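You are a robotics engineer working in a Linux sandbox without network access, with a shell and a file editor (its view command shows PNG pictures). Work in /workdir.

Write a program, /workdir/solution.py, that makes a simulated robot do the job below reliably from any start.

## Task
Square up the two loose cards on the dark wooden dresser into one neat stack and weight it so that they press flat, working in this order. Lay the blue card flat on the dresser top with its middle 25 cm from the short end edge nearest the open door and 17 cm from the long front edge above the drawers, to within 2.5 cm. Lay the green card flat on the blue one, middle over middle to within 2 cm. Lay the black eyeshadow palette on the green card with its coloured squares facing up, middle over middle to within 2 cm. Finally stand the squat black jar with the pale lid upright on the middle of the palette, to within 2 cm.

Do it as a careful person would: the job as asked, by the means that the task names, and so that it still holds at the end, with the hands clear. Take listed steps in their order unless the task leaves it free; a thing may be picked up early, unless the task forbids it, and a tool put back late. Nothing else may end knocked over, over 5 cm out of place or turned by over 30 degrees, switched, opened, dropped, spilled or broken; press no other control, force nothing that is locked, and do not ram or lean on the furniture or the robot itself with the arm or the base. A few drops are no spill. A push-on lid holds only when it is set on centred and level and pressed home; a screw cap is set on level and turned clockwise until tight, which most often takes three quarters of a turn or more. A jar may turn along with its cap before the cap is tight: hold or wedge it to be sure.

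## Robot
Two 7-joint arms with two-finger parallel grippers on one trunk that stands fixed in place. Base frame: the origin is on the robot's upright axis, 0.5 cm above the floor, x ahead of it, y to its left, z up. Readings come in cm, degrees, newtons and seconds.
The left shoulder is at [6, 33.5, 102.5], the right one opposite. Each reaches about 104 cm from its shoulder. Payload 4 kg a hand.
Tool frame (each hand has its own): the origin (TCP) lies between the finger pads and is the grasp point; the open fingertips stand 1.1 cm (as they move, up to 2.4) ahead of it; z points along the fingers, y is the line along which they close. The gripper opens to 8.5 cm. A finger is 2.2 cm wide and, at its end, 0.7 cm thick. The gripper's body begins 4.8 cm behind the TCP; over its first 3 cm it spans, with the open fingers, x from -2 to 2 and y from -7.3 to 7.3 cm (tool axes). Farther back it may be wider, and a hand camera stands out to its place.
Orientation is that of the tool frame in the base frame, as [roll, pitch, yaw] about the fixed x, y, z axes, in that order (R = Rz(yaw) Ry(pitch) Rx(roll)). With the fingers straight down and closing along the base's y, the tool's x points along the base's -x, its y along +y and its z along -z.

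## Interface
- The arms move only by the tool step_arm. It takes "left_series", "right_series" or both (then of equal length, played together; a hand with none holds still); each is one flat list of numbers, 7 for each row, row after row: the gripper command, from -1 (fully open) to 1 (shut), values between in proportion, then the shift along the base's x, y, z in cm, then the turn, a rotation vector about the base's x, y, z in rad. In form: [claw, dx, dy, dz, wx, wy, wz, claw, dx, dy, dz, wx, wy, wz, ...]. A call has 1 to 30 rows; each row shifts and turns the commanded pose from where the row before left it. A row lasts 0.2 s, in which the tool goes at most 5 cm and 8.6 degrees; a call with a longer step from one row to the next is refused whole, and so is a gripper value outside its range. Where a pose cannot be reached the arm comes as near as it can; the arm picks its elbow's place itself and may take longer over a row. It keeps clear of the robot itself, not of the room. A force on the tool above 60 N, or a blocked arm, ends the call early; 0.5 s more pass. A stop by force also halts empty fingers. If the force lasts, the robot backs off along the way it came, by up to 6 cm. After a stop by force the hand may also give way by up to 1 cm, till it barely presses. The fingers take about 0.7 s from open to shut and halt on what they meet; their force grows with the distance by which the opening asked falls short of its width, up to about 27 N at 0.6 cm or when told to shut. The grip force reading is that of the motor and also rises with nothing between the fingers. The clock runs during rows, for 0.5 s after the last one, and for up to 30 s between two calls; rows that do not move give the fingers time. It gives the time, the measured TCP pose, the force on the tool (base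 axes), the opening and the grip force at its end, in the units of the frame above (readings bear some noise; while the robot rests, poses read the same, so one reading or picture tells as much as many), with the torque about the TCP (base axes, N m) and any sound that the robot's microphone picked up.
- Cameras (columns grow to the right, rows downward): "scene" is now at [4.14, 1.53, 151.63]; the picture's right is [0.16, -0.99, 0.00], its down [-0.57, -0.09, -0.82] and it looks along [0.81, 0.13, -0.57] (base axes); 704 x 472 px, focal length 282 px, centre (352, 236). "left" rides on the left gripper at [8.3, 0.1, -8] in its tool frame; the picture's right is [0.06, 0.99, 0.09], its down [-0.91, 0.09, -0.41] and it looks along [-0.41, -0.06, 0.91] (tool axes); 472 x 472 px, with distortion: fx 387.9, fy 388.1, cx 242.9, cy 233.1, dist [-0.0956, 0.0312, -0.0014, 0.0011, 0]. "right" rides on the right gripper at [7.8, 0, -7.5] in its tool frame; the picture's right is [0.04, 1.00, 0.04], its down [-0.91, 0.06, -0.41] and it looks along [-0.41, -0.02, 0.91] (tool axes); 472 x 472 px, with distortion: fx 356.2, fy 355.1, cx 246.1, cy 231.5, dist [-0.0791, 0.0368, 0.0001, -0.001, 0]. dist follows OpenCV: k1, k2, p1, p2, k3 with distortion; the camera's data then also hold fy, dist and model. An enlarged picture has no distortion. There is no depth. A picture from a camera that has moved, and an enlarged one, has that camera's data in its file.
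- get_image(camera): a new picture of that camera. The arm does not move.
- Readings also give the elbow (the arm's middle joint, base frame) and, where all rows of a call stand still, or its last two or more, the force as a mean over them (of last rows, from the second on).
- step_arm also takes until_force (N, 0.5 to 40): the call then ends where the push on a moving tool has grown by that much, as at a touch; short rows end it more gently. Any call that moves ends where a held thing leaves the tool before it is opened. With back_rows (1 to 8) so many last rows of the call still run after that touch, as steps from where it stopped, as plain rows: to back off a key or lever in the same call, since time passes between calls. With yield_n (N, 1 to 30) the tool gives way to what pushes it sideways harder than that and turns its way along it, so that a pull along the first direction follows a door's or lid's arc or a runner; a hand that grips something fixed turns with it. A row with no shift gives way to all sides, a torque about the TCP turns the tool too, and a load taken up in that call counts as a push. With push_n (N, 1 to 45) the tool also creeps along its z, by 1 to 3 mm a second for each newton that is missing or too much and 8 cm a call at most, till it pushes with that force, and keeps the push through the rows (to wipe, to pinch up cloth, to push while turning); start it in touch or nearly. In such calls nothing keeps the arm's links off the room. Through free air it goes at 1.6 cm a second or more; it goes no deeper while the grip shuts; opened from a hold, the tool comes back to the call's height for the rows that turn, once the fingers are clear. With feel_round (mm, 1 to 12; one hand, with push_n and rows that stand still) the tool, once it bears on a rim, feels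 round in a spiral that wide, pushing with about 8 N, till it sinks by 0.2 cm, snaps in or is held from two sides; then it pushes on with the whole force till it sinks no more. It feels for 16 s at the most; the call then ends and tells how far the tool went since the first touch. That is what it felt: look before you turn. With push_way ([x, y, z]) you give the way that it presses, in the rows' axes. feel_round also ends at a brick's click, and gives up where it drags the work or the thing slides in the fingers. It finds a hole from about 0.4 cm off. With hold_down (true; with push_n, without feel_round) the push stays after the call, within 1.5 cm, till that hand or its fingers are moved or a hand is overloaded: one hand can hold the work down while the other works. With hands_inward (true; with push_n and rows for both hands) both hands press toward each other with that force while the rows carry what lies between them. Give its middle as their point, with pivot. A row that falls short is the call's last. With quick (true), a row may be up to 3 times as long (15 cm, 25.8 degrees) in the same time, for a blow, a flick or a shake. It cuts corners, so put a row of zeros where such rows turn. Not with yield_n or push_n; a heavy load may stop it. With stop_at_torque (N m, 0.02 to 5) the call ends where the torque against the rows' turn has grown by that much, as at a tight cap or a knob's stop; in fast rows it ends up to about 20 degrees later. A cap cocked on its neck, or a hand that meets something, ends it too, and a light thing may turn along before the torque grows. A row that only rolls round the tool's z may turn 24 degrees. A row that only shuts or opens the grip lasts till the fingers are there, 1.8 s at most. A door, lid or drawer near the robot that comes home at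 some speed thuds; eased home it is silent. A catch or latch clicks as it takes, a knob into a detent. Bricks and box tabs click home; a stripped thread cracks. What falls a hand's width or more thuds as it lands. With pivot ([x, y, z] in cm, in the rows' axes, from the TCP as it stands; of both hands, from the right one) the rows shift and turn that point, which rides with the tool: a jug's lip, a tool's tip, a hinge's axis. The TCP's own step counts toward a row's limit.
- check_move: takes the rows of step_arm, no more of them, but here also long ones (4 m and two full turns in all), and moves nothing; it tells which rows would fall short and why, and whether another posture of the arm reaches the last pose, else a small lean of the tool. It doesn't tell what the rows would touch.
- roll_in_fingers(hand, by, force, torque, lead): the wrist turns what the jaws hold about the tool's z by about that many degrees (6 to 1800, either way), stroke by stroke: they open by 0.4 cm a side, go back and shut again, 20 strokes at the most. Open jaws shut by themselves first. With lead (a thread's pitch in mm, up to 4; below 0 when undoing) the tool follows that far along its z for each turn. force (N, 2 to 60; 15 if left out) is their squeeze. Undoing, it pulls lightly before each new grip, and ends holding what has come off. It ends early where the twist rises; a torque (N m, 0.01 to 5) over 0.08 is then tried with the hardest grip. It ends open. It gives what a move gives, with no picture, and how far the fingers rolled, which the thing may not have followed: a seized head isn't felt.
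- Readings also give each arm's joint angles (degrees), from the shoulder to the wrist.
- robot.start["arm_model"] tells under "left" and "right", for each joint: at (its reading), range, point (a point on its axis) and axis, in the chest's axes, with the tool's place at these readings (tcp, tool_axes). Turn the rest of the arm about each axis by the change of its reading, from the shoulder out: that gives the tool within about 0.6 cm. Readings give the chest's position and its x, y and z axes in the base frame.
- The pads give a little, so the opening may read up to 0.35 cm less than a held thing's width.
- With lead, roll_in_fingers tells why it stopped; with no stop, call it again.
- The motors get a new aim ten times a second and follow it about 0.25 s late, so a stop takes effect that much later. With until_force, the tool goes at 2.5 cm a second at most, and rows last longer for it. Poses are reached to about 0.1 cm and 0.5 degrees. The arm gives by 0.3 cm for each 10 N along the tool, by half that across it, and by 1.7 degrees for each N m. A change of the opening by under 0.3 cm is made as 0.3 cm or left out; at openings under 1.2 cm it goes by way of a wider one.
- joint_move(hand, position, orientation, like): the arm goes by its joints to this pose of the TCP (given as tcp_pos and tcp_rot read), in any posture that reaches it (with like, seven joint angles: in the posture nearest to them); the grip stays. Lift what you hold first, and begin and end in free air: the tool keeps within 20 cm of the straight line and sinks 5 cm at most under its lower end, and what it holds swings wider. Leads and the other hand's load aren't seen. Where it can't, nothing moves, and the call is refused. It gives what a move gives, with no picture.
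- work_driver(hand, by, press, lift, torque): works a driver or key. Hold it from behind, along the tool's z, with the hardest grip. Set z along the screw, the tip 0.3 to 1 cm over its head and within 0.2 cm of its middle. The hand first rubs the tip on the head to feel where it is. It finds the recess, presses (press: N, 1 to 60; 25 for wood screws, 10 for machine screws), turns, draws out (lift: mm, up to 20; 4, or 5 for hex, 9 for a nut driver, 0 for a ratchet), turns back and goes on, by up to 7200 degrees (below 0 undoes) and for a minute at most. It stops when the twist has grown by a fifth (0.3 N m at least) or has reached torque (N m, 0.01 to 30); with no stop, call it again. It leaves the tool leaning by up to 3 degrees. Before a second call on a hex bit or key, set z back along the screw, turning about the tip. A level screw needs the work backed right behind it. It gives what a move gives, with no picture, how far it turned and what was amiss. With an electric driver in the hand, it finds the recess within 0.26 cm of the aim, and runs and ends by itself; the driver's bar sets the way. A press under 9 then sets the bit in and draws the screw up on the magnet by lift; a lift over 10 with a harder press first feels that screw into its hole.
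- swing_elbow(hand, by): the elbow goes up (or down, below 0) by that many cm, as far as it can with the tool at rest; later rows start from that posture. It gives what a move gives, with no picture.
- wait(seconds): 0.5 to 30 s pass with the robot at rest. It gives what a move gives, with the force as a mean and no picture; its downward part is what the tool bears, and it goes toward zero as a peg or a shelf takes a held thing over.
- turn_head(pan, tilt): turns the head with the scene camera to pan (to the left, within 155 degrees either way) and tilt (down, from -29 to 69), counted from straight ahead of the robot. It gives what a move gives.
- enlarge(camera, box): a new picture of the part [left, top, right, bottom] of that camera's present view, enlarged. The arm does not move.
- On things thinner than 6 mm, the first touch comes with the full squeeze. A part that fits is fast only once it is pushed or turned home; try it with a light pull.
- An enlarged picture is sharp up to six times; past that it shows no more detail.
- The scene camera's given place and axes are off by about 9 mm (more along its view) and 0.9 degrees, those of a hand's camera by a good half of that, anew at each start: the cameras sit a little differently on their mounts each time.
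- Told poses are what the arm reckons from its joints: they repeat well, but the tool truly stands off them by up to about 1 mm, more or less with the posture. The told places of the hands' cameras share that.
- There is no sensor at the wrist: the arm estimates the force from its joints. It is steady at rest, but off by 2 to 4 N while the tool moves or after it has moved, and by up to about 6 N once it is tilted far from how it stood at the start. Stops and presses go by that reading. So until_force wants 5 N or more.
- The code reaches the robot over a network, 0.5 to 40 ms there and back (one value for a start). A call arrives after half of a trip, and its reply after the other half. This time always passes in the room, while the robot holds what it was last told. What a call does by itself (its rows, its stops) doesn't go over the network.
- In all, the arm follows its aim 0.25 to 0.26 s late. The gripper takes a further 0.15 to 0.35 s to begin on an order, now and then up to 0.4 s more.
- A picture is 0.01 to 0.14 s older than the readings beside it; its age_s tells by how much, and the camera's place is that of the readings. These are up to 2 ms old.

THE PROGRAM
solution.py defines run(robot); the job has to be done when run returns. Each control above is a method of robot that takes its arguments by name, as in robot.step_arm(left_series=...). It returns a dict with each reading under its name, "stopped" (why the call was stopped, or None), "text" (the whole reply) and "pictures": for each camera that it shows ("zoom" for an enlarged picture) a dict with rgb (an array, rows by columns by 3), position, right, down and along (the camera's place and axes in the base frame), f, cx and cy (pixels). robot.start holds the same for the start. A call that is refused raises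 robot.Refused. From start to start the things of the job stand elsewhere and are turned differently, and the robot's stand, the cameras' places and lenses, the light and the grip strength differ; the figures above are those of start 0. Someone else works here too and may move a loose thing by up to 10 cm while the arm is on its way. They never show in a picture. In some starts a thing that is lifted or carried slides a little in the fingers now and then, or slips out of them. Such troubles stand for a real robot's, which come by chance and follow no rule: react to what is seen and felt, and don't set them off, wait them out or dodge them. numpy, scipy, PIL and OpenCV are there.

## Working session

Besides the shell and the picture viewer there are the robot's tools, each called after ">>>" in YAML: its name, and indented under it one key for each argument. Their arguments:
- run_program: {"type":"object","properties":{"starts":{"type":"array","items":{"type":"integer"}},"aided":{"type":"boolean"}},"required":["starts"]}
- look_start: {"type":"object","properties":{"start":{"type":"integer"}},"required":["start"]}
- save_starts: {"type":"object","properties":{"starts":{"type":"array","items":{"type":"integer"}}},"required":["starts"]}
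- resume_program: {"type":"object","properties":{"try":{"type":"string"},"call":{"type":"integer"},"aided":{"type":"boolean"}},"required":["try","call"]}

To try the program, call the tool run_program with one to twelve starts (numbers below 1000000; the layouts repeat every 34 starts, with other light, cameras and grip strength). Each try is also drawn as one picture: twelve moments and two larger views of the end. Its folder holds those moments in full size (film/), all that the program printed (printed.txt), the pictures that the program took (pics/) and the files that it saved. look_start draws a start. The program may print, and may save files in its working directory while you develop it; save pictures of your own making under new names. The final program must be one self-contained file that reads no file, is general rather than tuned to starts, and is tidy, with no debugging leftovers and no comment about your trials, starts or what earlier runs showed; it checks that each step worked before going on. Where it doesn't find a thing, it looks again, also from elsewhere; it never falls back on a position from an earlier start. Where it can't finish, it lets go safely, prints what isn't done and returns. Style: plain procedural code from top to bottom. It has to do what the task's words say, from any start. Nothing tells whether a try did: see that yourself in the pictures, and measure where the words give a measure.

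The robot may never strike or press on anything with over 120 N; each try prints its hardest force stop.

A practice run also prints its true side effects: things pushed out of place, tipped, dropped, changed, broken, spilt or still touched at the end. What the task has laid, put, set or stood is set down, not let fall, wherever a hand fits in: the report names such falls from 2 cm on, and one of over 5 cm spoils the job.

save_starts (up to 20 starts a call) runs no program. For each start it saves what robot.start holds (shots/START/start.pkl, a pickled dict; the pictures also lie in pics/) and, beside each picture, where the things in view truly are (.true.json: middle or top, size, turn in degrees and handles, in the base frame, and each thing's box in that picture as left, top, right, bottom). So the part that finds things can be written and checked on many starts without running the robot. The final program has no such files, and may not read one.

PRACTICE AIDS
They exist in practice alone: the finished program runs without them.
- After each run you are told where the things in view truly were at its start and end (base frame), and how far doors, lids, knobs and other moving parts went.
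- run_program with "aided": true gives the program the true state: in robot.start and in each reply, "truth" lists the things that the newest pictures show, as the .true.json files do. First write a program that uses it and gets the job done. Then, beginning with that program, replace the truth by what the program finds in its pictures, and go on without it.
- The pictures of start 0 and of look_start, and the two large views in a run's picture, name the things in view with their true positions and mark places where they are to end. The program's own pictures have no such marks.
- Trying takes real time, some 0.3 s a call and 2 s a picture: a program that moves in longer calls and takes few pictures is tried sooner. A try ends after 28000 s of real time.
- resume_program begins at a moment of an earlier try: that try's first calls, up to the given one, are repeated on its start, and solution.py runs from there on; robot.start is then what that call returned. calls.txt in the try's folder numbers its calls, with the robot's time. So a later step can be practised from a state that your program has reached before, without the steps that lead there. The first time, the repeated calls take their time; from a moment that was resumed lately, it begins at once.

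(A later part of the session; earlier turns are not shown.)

```bash
cd /workdir && cat src/c_plan.py
```

```text
# ---------------------------------------------------------------- room for the hand

def obstacles(world, ignore=()):
    """Upright rounded boxes, a row each: u, v, turn, half length, half width, radius, height."""
    boxes = [((u0 + u1) / 2, (v0 + v1) / 2, 0, (u1 - u0) / 2, (v1 - v0) / 2, 0, height)
             for u0, u1, v0, v1, height in KEEP_OUT]
    for name, thing in world["things"].items():
        if name not in ignore:
            u, v, height = dresser_place(world, top_of(world, name))
            length, width = np.divide(SIZE[name][:2], 2)
            shape = (0, 0, width) if name == "jar" else (length, width, 0)
            boxes.append((u, v, np.radians(thing["yaw"] - world["angle"]), *shape, height))
    return np.array(boxes)


def gaps(world, points, boxes, level=False):
    """The distance of each point from each box; with level, as seen from above."""
    u, v, turn, length, width, radius, height = boxes.T
    place = dresser_place(world, points)[..., None]
    du, dv = place[..., 0, :] - u, place[..., 1, :] - v
    along = np.abs(du * np.cos(turn) + dv * np.sin(turn)) - length
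    across = np.abs(dv * np.cos(turn) - du * np.sin(turn)) - width

    def corner_distance(a, b):
        return np.hypot(np.maximum(a, 0), np.maximum(b, 0)) + np.minimum(np.maximum(a, b), 0)

    beside = corner_distance(along, across) - radius
    return beside if level else corner_distance(beside, place[..., 2, :] - height)


def hand_room(world, poses, opening, ignore=()):
    """The least room along a path: from things, from the dresser and from the arm's limits."""
    poses = subdivide(poses, 2.0, 10.0)
    fingers = np.vstack([finger_points(opening, -1), finger_points(opening, 1)])
    body = np.array([(0, 0, z, 3.9) for z in (-11, -14, -18, -22, -26, -31)]
                    + [(-4.2, y, z, 1.5) for y in (-1.2, 1.2) for z in (-9, -11.2)]
                    + [(6, y, -14.7, 2.0) for y in (-3.2, 0, 3.2)]
                    + [(*(world["eye"] - 1.6 * world["gaze"]), 2.4)])
    points = np.vstack([fingers, body[:, :3]])
    radii = np.append(np.zeros(len(fingers)), body[:, 3])[:, None]
    boxes = np.vstack([obstacles(world, CARDS + tuple(ignore)), (75, 21, 0, 75, 21, 0, 0)])
    room = gaps(world, transform(poses, points), boxes) - radii
    room[:, points[:, 2] > tip_length(opening) - 2, -1] = np.inf  # the fingertips work at the top
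    joints = np.abs(postures(poses)).max(axis=0)
    reach = np.linalg.norm(to_wrist(poses), axis=1).max()
    return min(room.min(), (UPPER_ARM + FOREARM - 0.5 - reach) / 2,
               (120 - joints[5]) / 10, (175 - joints[6]) / 20)


def footprint(name, foot, yaw):
    """Points round a thing's foot, and its middle."""
    if name == "jar":
        rim = np.array([heading(angle) for angle in range(0, 360, 20)]) * SIZE[name][0] / 2
    else:
        rim = np.array([(x, y, 0) for x in np.linspace(-0.5, 0.5, 7) for y in np.linspace(-0.5, 0.5, 5)
                        if max(abs(x), abs(y)) == 0.5]) * SIZE[name]
    return foot + np.vstack([rim, np.zeros(3)]) @ spin(yaw).T


def load_room(world, name, poses, points, ignore=(), level=False):
    """The least room of a thing that goes with the hand; near the path's ends, less will do."""
    poses = subdivide(poses, 1.0, 6.0)
    room = gaps(world, transform(poses, points), obstacles(world, (name, *ignore)), level).min(axis=1)
    gone = np.append(0, np.cumsum(np.linalg.norm(steps_between(poses)[0], axis=1)))[:, None]
    wanted = np.minimum(room[0] + 0.08 * gone, np.maximum(room[-1], 0.6) + 0.08 * (gone[-1] - gone))
    return AMPLE + 0.1 + np.min(room - np.minimum(wanted, AMPLE))


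def choose(world, build, options):
    """The first option whose plan has ample room, else the roomiest: (room, option, plan)."""
    best = (-np.inf, None, None)
    for option in options:
        room, plan = build(world, *option)
        if room > best[0] + 0.05 or room >= AMPLE:
            best = (room, option, plan)
        if room >= AMPLE:
            break
    return best


def by_preference(*choices):
    """All combinations, those first that come early in each list."""
    ranked = itertools.product(*(enumerate(choice) for choice in choices))
    return [[value for _, value in combination]
            for combination in sorted(ranked, key=lambda pairs: sum(rank for rank, _ in pairs))]


def imagine(world, name, foot=None, yaw=0.0):
    """The world with one thing elsewhere, or gone."""
    things = {other: thing for other, thing in world["things"].items() if other != name}
    if foot is not None:
        things[name] = {"foot": foot, "yaw": yaw}
    return dict(world, things=things)


# ---------------------------------------------------------------- plans

SLIDE_OPENING = 3.0
PINCH_OPENING = 3.0
PINCH_ROLL = -90.0
LAY_TILT = 37.0


def plan_view(world, point, distance, swing, tilt, roll):
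    """The hand camera looks at a point from that far."""
    offset, azimuth = world["eye"] + distance * world["gaze"], bearing(point) + swing
    pose = hand_poses(point, azimuth, least_tilt(point, azimuth, tilt, roll, offset), roll, offset)
    return hand_room(world, pose, OPEN), pose


def slide_options(name, foot, yaw, lead):
    return by_preference([name], [foot], [yaw], [lead], (0, 15, -15, 30, -30, -50),
                         (0, 3, -3, 7, -7, 12, -12, 20, -20), ((0.1, 0.9), (0.4, 1.0), (0.0, 0.55), (0.7, 1.0)),
                         (14, 30))


def plan_slide(world, name, foot, yaw, lead, swing, bow, turning, tilt):
    """Two fingertips, set `lead` cm off a card's middle, slide and turn it to a new pose."""
    card = world["things"][name]
    turn, way = half_turn(yaw - card["yaw"]), (foot - card["foot"]) * [1, 1, 0]
    share = np.linspace(0, 1, int(np.linalg.norm(way) / 0.9 + abs(turn) / 9) + 3)
    aside = np.cross(UP, way) / max(np.linalg.norm(way), 8.0)
    middles = top_of(world, name) + np.outer(share, way) + np.outer(2 * share * (1 - share), bow * aside)
    turned = turn * np.clip((share - turning[0]) / (turning[1] - turning[0]), 0, 1)
    points = middles + lead * np.array([heading(yaw - turn + angle) for angle in turned])
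    azimuth = bearing(middles.mean(axis=0)) + swing - turn / 2 + turned

    points = np.vstack([points[0] + UP * HOVER, points, points[-1] + UP * HOVER])
    azimuth = np.pad(azimuth, 1, mode="edge")
    edge = (-1.1, 0.0, tip_length(SLIDE_OPENING))
    poses = hand_poses(points, azimuth, least_tilt(points, azimuth, tilt, 0.0, edge), 0.0, edge)
    held = transform(np.linalg.inv(hand_poses(points[1], azimuth[1], 0.0)[0]),
                     footprint(name, card["foot"], card["yaw"]))
    inside = dresser_place(world, middles)[:, :2]
    room = min(load_room(world, name, hand_poses(points, azimuth, 0.0)[1:-1], held, level=True),
               AMPLE + 0.1 + np.min(inside - np.minimum(inside[[0, -1]].min(axis=0), 3.0)))
    return (min(room, hand_room(world, poses, SLIDE_OPENING)) if room > 0 else room), poses


def pinch_depth(world, foot, yaw):
    """How far the fingers can go on to an overhanging card and stay clear of the dresser."""
    skew = np.radians(half_turn(yaw - world["angle"]))
    short = (dresser_place(world, foot)[0] + 0.5) / np.cos(skew) + 1.1 * abs(np.tan(skew))
    return min(2.0, SIZE["green"][0] / 2 - short)


def far_end(depth):
    """The middle of a pinched card's far end, in tool axes."""
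    return np.array([0.0, 0.0, tip_length(0.0) + SIZE["green"][0] - depth])


def plan_pinch(world, foot, yaw):
    """The level hand takes the green card's overhanging end by its faces and tips it up."""
    azimuth = world["angle"] + half_turn(yaw - world["angle"])
    depth = pinch_depth(world, foot, yaw)
    end = foot + heading(azimuth) * SIZE["green"][0] / 2 + UP * SIZE["green"][2] / 2
    back = -heading(azimuth)
    reach_in = hand_poses([end + 6 * back + 12 * UP, end + 5 * back, end], azimuth, 90.0, PINCH_ROLL, far_end(depth))
    tilts = np.linspace(90, LAY_TILT, 9)
    lift = hand_poses(end + np.outer(np.linspace(0.6, 1.4, 9), UP) - np.outer(np.linspace(0, 2, 9), back),
                      azimuth, tilts, PINCH_ROLL, far_end(depth))
    lying = gaps(world, footprint("green", foot - back, yaw), obstacles(world, ["green"]), level=True).min()
    room = min(lying, hand_room(world, reach_in, PINCH_OPENING), hand_room(world, lift, 0.0))
    return room, (reach_in, lift, azimuth, depth)


def plan_overhang(world, skew, v):
    """A pose of the green card over the end edge from which it can be pinched."""
    foot, yaw = on_dresser(world, 1.2, v), world["angle"] + skew
    return plan_pinch(world, foot, yaw)[0] - 0.2, (foot, yaw)


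def lay_path(target, azimuth, depth):
    """Poses and openings that let a slanting card down flat on the lower finger, then leave."""
    length, ahead = SIZE["green"][0], heading(azimuth)
    slants = np.radians(np.linspace(90 - LAY_TILT, 10, 12))
    openings = np.minimum(np.linspace(0.6, 8.0, 12), PINCH_OPENING)
    near_ends = target + length * (np.outer(0.5 - np.cos(slants), ahead) + np.outer(np.sin(slants), UP))
    rests = np.column_stack([0 * openings, -openings / 2, tip_length(openings) - np.linspace(depth, 0.8, 12)])
    down = hand_poses(near_ends, azimuth, LAY_TILT, PINCH_ROLL, rests)
    leave = shifted([down[-1]] * 2, [-2.2 * ahead, -4.5 * ahead + HOVER * UP])
    return down, openings, leave


def plan_carry(world, start, start_azimuth, depth, height, bow, turning):
    """The pinched card goes, far end low, from `start` to over the blue card."""
    target = top_of(world, "blue")
    azimuth = bearing(target) + half_turn(world["things"]["blue"]["yaw"] - bearing(target))
    way = (target + heading(azimuth) * (SIZE["green"][0] / 2 - 1) - start) * [1, 1, 0]
    share = np.linspace(0, 1, 20)
    ends = start + np.outer(share, way) + np.outer(2 * share * (1 - share), bow * np.cross(UP, way) / apart(way, UP))
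    ends[1:-1, 2] = world["top"] + height
    turned = np.clip((share - turning[0]) / (turning[1] - turning[0]), 0, 1)
    poses = hand_poses(ends, start_azimuth + turned * (azimuth - start_azimuth), LAY_TILT, PINCH_ROLL, far_end(depth))
    card = far_end(depth) + [(x, 0, -z) for x in (-2.7, 0, 2.7) for z in (0, 2, 4, 6, 8.5)]
    down, _, leave = lay_path(target, azimuth, depth)
    room = min(gaps(world, transform(subdivide(poses, 1.5, 8.0), card), obstacles(world, CARDS)).min(),
               hand_room(world, poses, 0.0), hand_room(world, np.concatenate([down, leave]), PINCH_OPENING))
    return room, (poses, azimuth)


def carry_options(start, azimuth, depth):
    return [[start, azimuth, depth, height, *rest] for height in (1.4, 3.0, 9.0)
            for rest in by_preference((0, 3, -3, 7, -7), ((0.1, 1.0), (0.5, 1.0), (0.0, 0.6)))]


def grip_pose(name, foot, azimuth, tilt):
    """The tool's pose when it holds the palette low by its long sides, or the jar under its lid."""
    if name == "jar":
        lean = np.radians(tilt)
        height = SIZE[name][2] - (4.3 - LID_RADIUS * np.sin(lean)) / np.cos(lean)
        return hand_poses(foot + UP * height, azimuth, tilt)
    pad_corner = (-1.1, 0.0, tip_length(SIZE[name][1]))
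    return hand_poses(foot + UP * 0.3, azimuth, tilt, 0.0, pad_corner)


def transfer_options(name, foot, yaw):
    if name == "jar":
        return by_preference([name], [foot], [yaw], (0, 15, -15, 30, -30, 50), (0, 15, -15, 30),
                             range(22, 50, 3), [0.0], (1.0, 0.3))
    return [[name, foot, yaw, skew, 0, *rest] for skew in (0, -12, 12, -20, 20, -25, 25)
            for rest in by_preference(range(24, 62, 3), (0.0, 2.0), (0.4, 1.0, 0.0))]


def plan_transfer(world, name, foot, yaw, take_swing, put_swing, tilt, short, slant):
    """Take the palette or the jar, `short` cm before its middle, and set it down elsewhere."""
    thing = world["things"][name]
    take, put = bearing(thing["foot"]), bearing(foot)
    if name == "palette":
        take, put = take + half_turn(thing["yaw"] - take), put + half_turn(yaw - put)
    grip_point = thing["foot"] - short * heading(take)
    take, put = take + take_swing, put + put_swing
    first = grip_pose(name, grip_point, take, tilt)
    last = grip_pose(name, foot - short * heading(put), put, tilt)
    rise = HOVER - (3.0 if name == "jar" else 1.0)
    back = slant * rise * min(np.tan(np.radians(tilt)), 0.8)
    come = shifted([first[0]] * 3, [rise * UP - back * heading(take), (rise * UP - back * heading(take)) / 2, 0 * UP])
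    leave = shifted([last[0]] * 2, [0 * UP, rise * UP - back * heading(put)])
    if name == "palette":
        come[1] = shifted(first, 2.5 * UP)
    level = max(foot[2], thing["foot"][2], world["top"] + (1.5 if name == "jar" else 0.0)) + 1.8
    carry = np.concatenate([shifted(first, (level - thing["foot"][2]) * UP), shifted(last, (level - foot[2]) * UP)])
    held = transform(np.linalg.inv(last[0]), footprint(name, foot, yaw))
    room = min(hand_room(world, np.concatenate([come, carry, leave]), OPEN, [name]),
               load_room(world, name, carry, held, CARDS))
    return room, (come, carry, leave)


def plan_stack(world, swing):
    """A direction for the stack in which the green card and the palette can be laid on it."""
    goal = on_dresser(world, *GOAL)
    yaw = bearing(goal) + swing
    down, _, leave = lay_path(goal, yaw, 2.0)
    room = min(gaps(world, footprint("blue", goal, yaw), obstacles(world, ["blue"]), level=True).min() - 0.5,
               hand_room(world, np.concatenate([down, leave]), PINCH_OPENING) - 0.3)
    if room >= ENOUGH:
        room = min(room, choose(world, plan_transfer, transfer_options("palette", goal, yaw))[0])
    return room, yaw
```

```bash
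cd /workdir && cat src/d_move.py src/e_job.py
```

```text
# ---------------------------------------------------------------- moving

def follow(robot, world, poses, openings, step=3.0, **options):
    """Move the right hand through the poses. Returns why it was stopped, or None."""
    poses = np.concatenate([[tool_pose(world)], np.array(poses, ndmin=3)])
    rows = []
    for k, opening in enumerate(np.broadcast_to(openings, len(poses) - 1)):
        shifts, turns = steps_between(subdivide(poses[k:k + 2], step, min(8.0, 5 * step)))
        rows += [[1 - 2 * opening / OPEN, *shift, *turn] for shift, turn in zip(shifts, turns)]
    for first in range(0, len(rows), 30):
        world["reading"] = robot.step_arm(right_series=np.ravel(rows[first:first + 30]).tolist(), **options)
        if world["reading"]["stopped"]:
            break
    return world["reading"]["stopped"]


def move(robot, world, poses, openings, step=3.0, **options):
    """Follow the poses, and make sure that the hand arrives."""
    stopped = follow(robot, world, poses, openings, step, **options)
    shift, turn = steps_between(np.array([tool_pose(world), np.array(poses, ndmin=3)[-1]]))
    if stopped or np.linalg.norm(shift) > 0.7 or np.degrees(np.linalg.norm(turn)) > 4:
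        raise Trouble(stopped or "the hand fell short")


def set_opening(robot, world, opening):
    """Open or shut the fingers, and return how far apart they end."""
    world["reading"] = robot.step_arm(right_series=[float(1 - 2 * opening / OPEN), 0, 0, 0, 0, 0, 0])
    return world["reading"]["right_width"]


def swing_to(robot, world, pose, hand="right", like=None):
    """Go by the joints to a pose in free air, into a posture with the elbow up."""
    angles = Rotation.from_matrix(pose[:3, :3]).as_euler("xyz", degrees=True)
    world["reading"] = robot.joint_move(hand=hand, position=pose[:3, 3].tolist(), orientation=angles.tolist(),
                                        like=like or postures(pose[None])[0].tolist())


def rest_pose():
    """The right hand's place off the dresser and out of the head camera's way."""
    return hand_poses([46.0, -38.0, 104.0], 0.0, 15.0)[0]


def travel(robot, world, pose, opening):
    """Take the empty hand to a pose over the dresser, round whatever stands between."""
    here = tool_pose(world)
    widest = max(opening, world["reading"]["right_width"])

    def plan_detour(world, size):
        ends = np.array([here, pose])
        detour = shifted(ends, size * (0.6 * UP - heading(bearing(pose[:3, 3]))))
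        path = np.array([here, *detour, pose]) if size else ends
        at_ends = min(AMPLE, hand_room(world, ends[:1], widest), hand_room(world, ends[1:], widest))
        return hand_room(world, path, widest) + AMPLE - at_ends + 0.2, path

    move(robot, world, choose(world, plan_detour, [[0], [5], [12]])[2][1:], opening, 4.0)


def touch_down(robot, world, pose, opening, early, late):
    """Lower the hand till it bears on something, which is expected at pose. Returns by how much sooner."""
    for _ in range(3):
        stopped = follow(robot, world, shifted(pose, -late * UP), opening, 0.15, until_force=6)
        sooner = tool_pose(world)[2, 3] - pose[2, 3]
        if not stopped:
            raise Trouble("the hand met nothing")
        if "force" not in stopped:
            raise Trouble(stopped)
        if sooner < early:
            break
    return sooner


def withdraw(robot, world):
    """Set down what the hand may hold, let go and back off into free air."""
    pose, width = tool_pose(world), world["reading"]["right_width"]
    fingers = pose[:3, 2]
    if world["reading"]["right_grasp_force"] > 20 and width > 2:
        follow(robot, world, shifted(pose, (world["top"] + 1 - pose[2, 3]) * UP), 0.0, 0.2, until_force=6)
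    opening = min(OPEN, width + 2.0)
    set_opening(robot, world, opening)
    if fingers[2] > -0.3:
        follow(robot, world, shifted(tool_pose(world), -5 * fingers), opening, 1.0)
    rise = world["top"] + HOVER + 3 - tool_pose(world)[2, 3]
    if rise > 0:
        follow(robot, world, shifted(tool_pose(world), rise * (UP - 0.3 * heading(bearing(pose[:3, 3])))), opening)
    if fingers[2] > -0.3 or world["reading"]["right_elbow"][2] < SHOULDER[2]:
        follow(robot, world, shifted(tool_pose(world), 6 * (UP - heading(bearing(pose[:3, 3])))), opening)
        swing_to(robot, world, rest_pose())


# ---------------------------------------------------------------- looking

def hand_view(robot, world):
    return make_view(world, robot.get_image(camera="right"), "right")


def head_view(robot, world, point, spread):
    """An enlarged picture from the head, `spread` cm to either side of a point."""
    whole = world["head"]
    size = np.array(whole["rgb"].shape[1::-1])
    half = size / size[0] * min(whole["f"] * spread / np.linalg.norm(point - whole["position"]), size[0] / 2)
    middle = np.clip(project(world, whole, point), half, size - half)
    box = np.round([*(middle - half), *(middle + half)]).astype(int).tolist()
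    return make_view(world, robot.enlarge(camera="scene", box=box), "scene")


def survey(robot, world, pan):
    """Find the cards and the dresser's corner, and calibrate the cameras on the cards."""
    world["reading"] = robot.turn_head(pan=pan, tilt=45)
    world["head"] = make_view(world, robot.get_image(camera="scene"), "scene")
    world.pop("corner", None)
    ahead = 78 * heading(pan) + UP * world["top"]
    wide = head_view(robot, world, ahead, 45)
    world["things"] = {name: find(world, wide, name, ahead, 35) for name in CARDS}
    if not all(world["things"].values()):
        raise Trouble("the cards are not in sight")
    between = np.mean([card["foot"] for card in world["things"].values()], axis=0)
    _, world["angle"], world["corner"] = find_dresser(world, [wide], between)

    views = [head_view(robot, world, on_dresser(world, 20, 15), 34)]
    front = on_dresser(world, 13, 10)
    for point, distance, swing, tilt, roll in ((front, 36, 0, 22, 0), (between, 26, 30, 35, 0),
                                               (between, 29, 0, 22, -60), (between, 26, -30, 35, 0),
                                               (between, 29, 0, 26, 55), (front, 36, -15, 22, 25)):
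        options = [(point, distance, swing, tilt + more, roll) for more in (0, 8, 16)]
        room, _, pose = choose(world, plan_view, options)
        if room >= ENOUGH:
            move(robot, world, [pose[0]] * 3, OPEN, 4.0)
            views.append(hand_view(robot, world))

    sightings = []
    for view, (name, card) in itertools.product(views, world["things"].items()):
        found = find(world, view, name, card["foot"], 8)
        if found:
            yaw = card["yaw"] + half_turn(found["yaw"] - card["yaw"])
            sightings.append((view, name, fit_outline(world, view, name, found["foot"], yaw)))
    if len(sightings) < 10:
        raise Trouble("the cards were seen in too few views")
    calibrate(world, sightings)
    score, world["angle"], world["corner"] = find_dresser(world, views, np.append(between[:2], world["top"]))
    if score < 0.25:
        raise Trouble("the dresser's edges are not clear")
    for name in ORDER[2:]:
        sights = (find(world, view, name, on_dresser(world, 24, 12), 26) for view in (views[0], views[-1]))
        world["things"][name] = next(filter(None, sights), None)
        if not world["things"][name]:
            raise Trouble(f"the {name} is not in sight")


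def support_height(world, name, foot):
    """The height of what a thing stands on at that place."""
    under = [top_of(world, other)[2] for other in ORDER[:ORDER.index(name)]
             if apart(foot, world["things"][other]["foot"]) < 4.5]
    return max([world["top"], *under])


def note(world, name, found):
    foot = np.append(found["foot"][:2], support_height(world, name, found["foot"]))
    world["things"][name] = {"foot": foot, "yaw": found["yaw"]}


def covered(world, name):
    """Whether a later thing of the stack lies on this one."""
    thing = world["things"][name]
    later = obstacles(world, ORDER[:ORDER.index(name) + 1])[len(KEEP_OUT):]
    return bool(np.any(gaps(world, footprint(name, thing["foot"], thing["yaw"]), later, level=True) < -0.3))


def glance(world, view, names, least):
    """Note where the uncovered things are, if that is over `least` cm from where they were."""
    for name in names:
        if not covered(world, name):
            foot = world["things"][name]["foot"]
            found = find(world, view, name, foot, 1.5) or find(world, view, name, foot, 12)
            if found and found["seen"] * found["support"] > 0.7 and apart(found["foot"], foot) > least:
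                note(world, name, found)


def look_at(robot, world, name):
    """Find a thing with the hand camera from above; failing that, from the head and other sides."""
    middle = on_dresser(world, 22, 14)
    for distance, swing in ((25, 0), (27, 0), (34, -20), (34, 25), (27, 10)):
        options = by_preference([top_of(world, name)], (distance - 4 * (name == "jar"), distance + 4),
                                swing + np.array([0, -15, 15]), (22, 32, 42), [0])
        travel(robot, world, choose(world, plan_view, options)[2][0], OPEN)
        view = hand_view(robot, world)
        expected = world["things"][name]["foot"]
        found = find(world, view, name, expected, 13)
        if found:
            note(world, name, found)
            foot = world["things"][name]["foot"]
            if found["seen"] > 0.75 and apart(foot, expected) < 4 and abs(foot[2] - expected[2]) < 0.5:
                others = [other for other in ORDER if other != name]
                glance(world, head_view(robot, world, middle, 36), others, 1.0)
                glance(world, view, others, 0.4)
                return view
        else:
            travel(robot, world, rest_pose(), OPEN)
            found = find(world, head_view(robot, world, middle, 40), name, middle, 32)
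            if found:
                note(world, name, found)
    raise Trouble(f"the {name} is not in sight")


def confirm(robot, world, name, within):
    """Make sure, from close by, that a thing still lies where the hand is going."""
    thing = world["things"][name]
    found = find(world, hand_view(robot, world), name, thing["foot"], 3)
    turned = found and name != "jar" and abs(half_turn(found["yaw"] - thing["yaw"])) > 5
    if not found or turned or apart(found["foot"], thing["foot"]) > within:
        raise Trouble(f"the {name} is not where it was")


# ---------------------------------------------------------------- actions

def slide(robot, world, name, poses):
    """Press two fingertips on a card and draw it along a planned path."""
    travel(robot, world, poses[0], SLIDE_OPENING)
    move(robot, world, shifted(poses[1], UP), SLIDE_OPENING, 1.0, until_force=12)
    sooner = touch_down(robot, world, poses[1], SLIDE_OPENING, 0.5, 0.8)
    if sooner > 0.7:
        raise Trouble(f"the {name} card does not lie flat")
    world["top"] += sooner
    for thing in world["things"].values():
        thing["foot"] = thing["foot"] + sooner * UP
    confirm(robot, world, name, 0.5)
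    poses = shifted(poses, sooner * UP)
    move(robot, world, [poses[1]] * 3 + list(poses[1:-1]), SLIDE_OPENING, 1.0, push_n=7, push_way=[0, 0, -1])
    move(robot, world, [shifted(poses[-2], UP)[0], poses[-1]], SLIDE_OPENING)


def transfer(robot, world, name, foot, plan):
    """Grip the palette or the jar, carry it low and set it down by touch."""
    come, carry, leave = plan
    width = SIZE[name][1]
    travel(robot, world, come[0], OPEN)
    move(robot, world, come[1], OPEN, 1.0, until_force=12)
    confirm(robot, world, name, 0.35)
    move(robot, world, come[2], OPEN, 0.5, until_force=8)
    set_opening(robot, world, 0.0)
    if abs(set_opening(robot, world, 0.0) - width) > 0.7:
        raise Trouble(f"the fingers did not close on the {name}")
    world["things"][name] = dict(world["things"][name], foot=foot)
    move(robot, world, carry, 0.0, 1.5)
    if abs(world["reading"]["right_width"] - width) > 0.7:
        raise Trouble(f"the {name} slipped out")

    hanging = foot + UP * (carry[1, 2, 3] - leave[0, 2, 3])
    found = find(world, hand_view(robot, world), name, hanging, 2.0)
    if found and apart(found["foot"], hanging) > 0.3:
        leave = shifted(leave, hanging - found["foot"])
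        move(robot, world, shifted(carry[1], hanging - found["foot"]), 0.0, 1.0)
    sooner = touch_down(robot, world, leave[0], 0.0, 0.25, 0.7)
    opening = min(OPEN, width + 1.8)
    set_opening(robot, world, opening)
    move(robot, world, shifted(leave, [(sooner + 1.5) * UP, 0 * UP]), opening, 1.5)


def set_aside(robot, world, name, room_left):
    """Move a thing that is in the way to the nearest spot where room_left(world) is ample."""
    look_at(robot, world, name)
    thing = world["things"][name]
    spots = [on_dresser(world, u, v) for u in range(6, 46, 2) for v in range(6, 22, 2)
             if apart((u, v), GOAL) > 12]

    def plan_aside(world, foot):
        yaw = bearing(foot) + 15 if name == "palette" else thing["yaw"]
        rim = footprint(name, foot, yaw)
        room = min(gaps(world, rim, obstacles(world, [name]), level=True).min() - 1.0,
                   dresser_place(world, rim)[:, :2].min() + 0.5)
        if room >= ENOUGH:
            room = min(room, room_left(imagine(world, name, foot, yaw)))
        if room < ENOUGH:
            return room, None
        if name in CARDS:
            way_room, _, plan = choose(world, plan_slide, slide_options(name, foot, yaw, 0.0)[:60])
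        else:
            way_room, _, plan = choose(world, plan_transfer, transfer_options(name, foot, yaw))
        return min(room, way_room + (AMPLE if way_room >= ENOUGH else 0.0)), (yaw, plan)

    spots.sort(key=lambda spot: apart(spot, thing["foot"]))
    room, (foot,), result = choose(world, plan_aside, [[spot] for spot in spots])
    if room < ENOUGH:
        raise Trouble(f"the {name} is in the way and cannot be set aside")
    if name in CARDS:
        slide(robot, world, name, result[1])
    else:
        transfer(robot, world, name, foot, result[1])
    note(world, name, {"foot": foot, "yaw": result[0]})
    look_at(robot, world, name)


def make_plan(robot, world, build, options, movable):
    """Choose a plan. If a thing is in its way, set that aside and have the step begun anew."""
    room, _, plan = choose(world, build, options)
    if room >= ENOUGH:
        return plan
    for name in movable:
        room, option, _ = choose(imagine(world, name), build, options)
        if room >= ENOUGH:
            set_aside(robot, world, name, lambda changed: build(changed, *option)[0] + max(0, AMPLE + 0.01 - room))
            raise Trouble(f"the {name} had to be set aside")
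    raise Trouble("there is no room for the hand")


def place_blue(robot, world):
    """Slide the blue card to the goal, turned so that the rest can be laid on it."""
    swings = [[swing] for swing in (10, 20, 0, 28, -10, 36, -20, -30)]
    yaw = make_plan(robot, world, plan_stack, swings, ("palette", "jar", "green"))
    goal = on_dresser(world, *GOAL)
    options = slide_options("blue", goal, yaw, 0.0)
    slide(robot, world, "blue", make_plan(robot, world, plan_slide, options, ("green", "jar", "palette")))
    note(world, "blue", {"foot": goal, "yaw": yaw})


def place_green(robot, world):
    """Slide the green card over the end edge; once it is there, pinch it and lay it on the blue one."""
    card = world["things"]["green"]
    room, (reach_in, lift, azimuth, depth) = plan_pinch(world, card["foot"], card["yaw"])
    if depth < 1.2 or room < ENOUGH:
        v = min(dresser_place(world, card["foot"])[1], 19.0)
        options = by_preference((0, 10, 18, 25, 30), sorted(range(7, 23, 2), key=lambda other: abs(other - v)))
        foot, yaw = make_plan(robot, world, plan_overhang, options, ("jar", "palette"))
        options = slide_options("green", foot, yaw, 1.3)
        slide(robot, world, "green", make_plan(robot, world, plan_slide, options, ("jar", "palette", "blue")))
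        note(world, "green", {"foot": foot, "yaw": yaw})
        return

    options = carry_options(transform(lift[-1], far_end(depth))[0], azimuth, depth)
    carry, azimuth = make_plan(robot, world, plan_carry, options, ("jar", "palette"))
    target = top_of(world, "blue")
    down, openings, leave = lay_path(target, azimuth, depth)

    set_opening(robot, world, PINCH_OPENING)
    swing_to(robot, world, reach_in[0])
    move(robot, world, reach_in[1], PINCH_OPENING)
    found = find(world, head_view(robot, world, card["foot"], 24), "green", card["foot"], 3)
    if not found or apart(found["foot"], card["foot"]) > 0.6:
        raise Trouble("the green card is not where it was")
    move(robot, world, reach_in[2], PINCH_OPENING, 0.5, until_force=9)
    set_opening(robot, world, 1.3)
    set_opening(robot, world, 0.0)
    move(robot, world, lift, 0.0, 1.6)
    note(world, "green", {"foot": target, "yaw": azimuth})
    move(robot, world, carry, 0.0, 1.6)
    move(robot, world, shifted(down[0], -0.5 * down[0, :3, 2] - openings[0] / 2 * down[0, :3, 1]), 0.0, 0.5)
    move(robot, world, down, openings, 1.5)
    move(robot, world, leave[0], PINCH_OPENING, 0.4)
    move(robot, world, leave[1], PINCH_OPENING)


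def place_on_stack(robot, world, name):
    """Set the palette on the green card, or the jar on the palette."""
    under = ORDER[ORDER.index(name) - 1]
    foot, yaw = top_of(world, under), world["things"][under]["yaw"]
    plan = make_plan(robot, world, plan_transfer, transfer_options(name, foot, yaw), ORDER[ORDER.index(name) + 1:])
    transfer(robot, world, name, foot, plan)
    note(world, name, {"foot": foot, "yaw": yaw})


def remaining(world):
    """The things that are still to be placed, by what was last seen of them."""
    target = on_dresser(world, *GOAL)
    limits = (2.0 if covered(world, "blue") else 1.0, 1.7, 1.5 if covered(world, "palette") else 1.0, 1.0)
    for index, (name, limit) in enumerate(zip(ORDER, limits)):
        if apart(world["things"][name]["foot"], target) > limit:
            return ORDER[index:]
        target = world["things"][name]["foot"]
    return ()


def run(robot):
    world = {"reading": robot.start, "mounts": {"right": np.zeros(6), "scene": np.zeros(6)},
             "top": 78.0}  # a dresser's usual height, to aim the first look by
    pose, camera = tool_pose(world), robot.start["pictures"]["right"]
    world["eye"] = (camera["position"] - pose[:3, 3]) @ pose[:3, :3]
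    world["gaze"] = camera["along"] @ pose[:3, :3]
    swing_to(robot, world, hand_poses([38.0, 27.0, 112.0], 20.0, 0.0, 180.0)[0], "left", [0, 10, -20, 90, 0, 80, 140])

    for pan in (0, -8, 12, -25):
        try:
            swing_to(robot, world, rest_pose())
            survey(robot, world, pan)
            break
        except (Trouble, robot.Refused) as trouble:
            print(f"Looking again: {trouble}.")
    else:
        print("Not done: the dresser and its things were not found, so nothing was moved.")
        return

    left, seen = ORDER, None
    for _ in range(24):
        name = left[0]
        try:
            if seen == name:
                if name == "blue":
                    place_blue(robot, world)
                elif name == "green":
                    place_green(robot, world)
                else:
                    place_on_stack(robot, world, name)
            look_at(robot, world, name)
            left, seen = remaining(world), name
        except (Trouble, robot.Refused) as trouble:
            print(f"Trying the {name} again: {trouble}.")
            seen = None
            withdraw(robot, world)
        if not left:
            break

    follow(robot, world, rest_pose(), OPEN, 4.0)
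    print(f"Not done: {', '.join(left)} not in place." if left else "Done: the stack is built and weighted.")
```

```bash
cd /workdir && cat src/z_dev.py build.sh t_plan.py; cat dev.py mont.py; ls runs
```

```text
# ---- dev logging
import pickle as _pk, time as _tm, builtins as _bi
_L=open('log.txt','w'); _T={}; _W=[]; _N=[0]
def _log(*a): _bi.print(*a,file=_L,flush=True)
def print(*a): _log('PRINT',*a); _bi.print(*[str(x)[:110] for x in a])
def _truth(r):
    out=[]
    for t in r.get('truth') or []:
        if t['name'] in('expired card','eyeshadow palette','body butter jar'): out.append('%s%s %d/%d'%(t['name'][:3],t['centre'],t['yaw'],t['tilt']))
        else: _T[t['name']]=t
    return ' '.join(out)
class _R:
    def __init__(s,r): s.r=r; s.start=r.start; s.Refused=r.Refused
    def __getattr__(s,n):
        def f(**k):
            r=getattr(s.r,n)(**k); _N[0]+=1
            if 'right_tcp_pos' in r:
                ex={a:b for a,b in r.items() if not a.startswith(('left','right_','right joints','chest','head','stopped')) and a not in('t','text','truth','pictures')}
                _log('#%d'%_N[0],n,r['t'],len(k.get('right_series',[]))//7,[a for a in k if a in('until_force','push_n')],r['right_tcp_pos'],'F',r['right_wrist_force'],'w',r['right_width'],r['right_grasp_force'],'q',np.round(r['right_joint angles']).astype(int),(r['stopped'] or '')[:110],ex or '')
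            else: _log('#%d'%_N[0],n,_truth(r))
            return r
        return f
def _wrap(n,fmt):
    g=globals()[n]
    def f(*a,**k):
        t=_tm.time(); r=g(*a,**k); s=fmt(a,r)
        if s: _log('   ',n,s,'(%.1fs)'%(_tm.time()-t))
        return r
    globals()[n]=f
_S={}
_wrap('search',lambda a,r:_S.update(s=r[0],f=None))
_wrap('fit_outline',lambda a,r:_S.update(f=r))
_wrap('find',lambda a,r:'%s %s r%g %s score %.2f '%(a[1]['camera'],a[2],a[4],'ok' if r else 'NONE',_S['s'])+('%s %.1f sup %.2f seen %.2f sc %.3f'%(_S['f']['foot'].round(2),_S['f']['yaw'],_S['f']['support'],_S['f']['seen'],_S['f']['scale']) if _S['f'] else ''))
_wrap('find_dresser',lambda a,r:'%.2f %.2f %s'%(r[0],r[1],np.round(r[2],2)))
_wrap('choose',lambda a,r:(a[1].__name__ not in('plan_view','plan_detour') or r[0]<1 or r[1]!=a[2][0] if a[1].__name__=='plan_detour' else a[1].__name__!='plan_view' or r[0]<1) and '%s %.2f %s'%(a[1].__name__,r[0],[np.round(x,1).tolist() if not isinstance(x,str) else x for x in r[1]]))
_wrap('touch_down',lambda a,r:'%.2f'%r)
def _mv(a,r):
    w={k:v for k,v in a[0].items() if k!='head'}; w['reading']={k:v for k,v in w['reading'].items() if k.startswith('right')}
    _W.append(_pk.dumps((_N[0],w,{k:(v.astype(np.uint8) if k in('rgb','free') else v) for k,v in r.items()},a[1].get('truth'))))
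_wrap('make_view',_mv)
_run=run
def run(robot):
    try: _run(_R(robot))
    finally:
        _pk.dump(_W,open('views.pkl','wb')); w=_pk.loads(_W[-1])[1]
        if 'corner' in w:
            _log('END goal',on_dresser(w,*GOAL).round(2),{n:(t['foot'].round(2).tolist(),round(float(t['yaw']))) for n,t in w['things'].items() if t})
            _bi.print('goal',on_dresser(w,*GOAL).round(1))
            if 'dresser top left drawer' in _T: _log('END drawer',dresser_place(w,np.array(_T['dresser top left drawer']['centre'])).round(2))
#!/bin/sh
cd /workdir; cat src/[a-e]_*.py > solution.py; [ "$1" = final ] || cat src/z_dev.py >> solution.py; python3 -m py_compile solution.py
import pickle,time,glob,sys
exec(''.join(open(f).read() for f in sorted(glob.glob('src/[a-e]_*.py'))))
import dev
def W(s):
    if s==0: w=dict(top=77.5,angle=0.,corner=(58.9,-8.3))
    else: w=pickle.load(open(f'v/008_start{s}.pkl','rb'))[0]
    T=[t for t in dev.truth(s) if t['name'] in('expired card','eyeshadow palette','body butter jar')]
    w['things']={n:dict(foot=np.array([*t['centre'][:2],w['top']]),yaw=t['yaw']+(90 if n in CARDS else 0)) for n,t in zip(ORDER,T)}
    w['eye']=np.array([8,0,-7.8]); w['gaze']=np.array([-.41,0,.91]); return w
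def C(w,b,o):
    t=time.time(); r=choose(w,b,o); print('  ',b.__name__[5:],round(r[0],2),[x for x in r[1] if isinstance(x,(int,tuple)) or x is 2.0],'%.1fs'%(time.time()-t),end=';'); return r[2]
if __name__=='__main__':
  print(hand_poses([0,0,0],0.,37.,-90.)[0,:3,:3].round(2))
  for s in (0,2,4,7,9,22):
    w=W(s); print('\n',s,end=''); g=on_dresser(w,*GOAL)
    yaw=C(w,plan_stack,[[x] for x in (10,20,0,28,-10,36,-20,-30)])
    C(w,plan_slide,slide_options('blue',g,yaw,0.)); w=imagine(w,'blue',g,yaw)
    f,y=C(w,plan_overhang,by_preference((0,10,18,25,30),sorted(range(7,23,2),key=lambda o:abs(o-19))))
    C(w,plan_slide,slide_options('green',f,y,1.3)); w=imagine(w,'green',f,y)
    _,(ri,lift,az,d)=plan_pinch(w,f,y)
    C(w,plan_carry,carry_options(transform(lift[-1],far_end(d))[0],az,d)); w=imagine(w,'green',g,yaw)
    C(w,plan_transfer,transfer_options('palette',g,yaw)); w=imagine(w,'palette',g,yaw)
    C(w,plan_transfer,transfer_options('jar',g+1.46*UP,yaw))
import json,pickle,numpy as np,cv2
from PIL import Image
from mont import mont
def load(p):
    d=json.load(open(p+'.json')); d={k:(np.array(v) if isinstance(v,list) else v) for k,v in d.items()}
    d['rgb']=np.array(Image.open(p+'.png').convert('RGB')); return d
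def project(c,P):
    d=np.asarray(P,float)-c['position']; z=d@c['along']; x=d@c['right']/z; y=d@c['down']/z
    if 'dist' in c:
        k1,k2,p1,p2,k3=c['dist']; r=x*x+y*y; g=1+k1*r+k2*r*r
        x,y=x*g+2*p1*x*y+p2*(r+2*x*x), y*g+p1*(r+2*y*y)+2*p2*x*y
    return np.stack([c['f']*x+c['cx'],c.get('fy',c['f'])*y+c['cy']],-1)
def rect(c,z,x0,x1,y0,y1,s=10):
    X,Y=np.meshgrid(np.arange(x0,x1,1/s),np.arange(y1,y0,-1/s))
    uv=project(c,np.stack([X,Y,X*0+z],-1)).astype(np.float32)-0.5
    return cv2.remap(c['rgb'],uv[...,0],uv[...,1],cv2.INTER_LINEAR)
def truth(s):
    th={}
    for c in ['scene','left','right']:
        for t in json.load(open(f'shots/{s}/pics/000_{c}.true.json'))['things']: th[(t['name'],tuple(t['centre']))]=t
    return list(th.values())
def gam(a,g=0.55): return (255*(a/255.)**g).astype(np.uint8)
import sys
from PIL import Image
def mont(files,out,cols=3,h=None):
    ims=[Image.open(f).convert('RGB') if isinstance(f,str) else Image.fromarray(f) for f in files]
    if h: ims=[i.resize((int(i.width*h/i.height),h)) for i in ims]
    w=max(i.width for i in ims); hh=max(i.height for i in ims)
    M=Image.new('RGB',(w*cols,hh*((len(ims)+cols-1)//cols)))
    for k,i in enumerate(ims): M.paste(i,(w*(k%cols),hh*(k//cols)))
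    M.save(out)
if __name__=='__main__': mont(sys.argv[3:],sys.argv[1],int(sys.argv[2]))
002_start1
004_start1
006_start1
007_start1
008_start0
008_start2
008_start22
008_start4
008_start7
008_start9
009_start1
```

```bash
cd /workdir && ./build.sh
```

```text
(no output)
```

>>> run_program:
  starts: [1]
  aided: true

```text
start 1: the program ran to its end; ended at 179 s after 99 calls; force stops 0; side effects: none; picture: runs/010_start1/film.png
truly, at the start (base frame, cm): expired card middle [68.8, 5.9, 78.1], turned -130.0 degrees; expired card middle [73.9, 10.8, 78.1], turned -138.0 degrees; eyeshadow palette middle [81.1, -20.4, 78.7], turned -129.0 degrees; body butter jar middle [67.9, -5.9, 81.5], turned -118.0 degrees; lid middle [67.9, -5.9, 84.5], turned -118.0 degrees; lipstick middle [78.6, 16.4, 82.7], turned -103.0 degrees; lipstick pouch middle [78.3, 15.7, 81.0], turned -103.0 degrees; body lotion tube middle [86.8, 7.2, 87.3], turned -106.0 degrees; shower cap middle [85.5, 22.8, 82.7], turned -133.0 degrees; hair tint bowl middle [85.8, 22.9, 80.9], turned -133.0 degrees
truly, at the end (base frame, cm): expired card middle [83.9, -6.8, 78.1], turned -62.0 degrees; expired card middle [84.1, -6.7, 78.2], turned -62.0 degrees; eyeshadow palette middle [84.2, -6.8, 78.9], turned -152.0 degrees; body butter jar middle [84.2, -7.0, 83.0], turned -120.0 degrees
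truly, parts that move: dresser top left drawer slides from 0 (shut) to 306 (open) mm: 0 at the start, 0 to 0 on the way, 0 at the end; dresser middle left drawer slides from 0 (shut) to 306 (open) mm: 0 at the start, 0 to 0 on the way, 0 at the end
Trying the green again: the hand fell short.
Done: the stack is built and weighted.
goal [83.6 -6.9 78.1]
```

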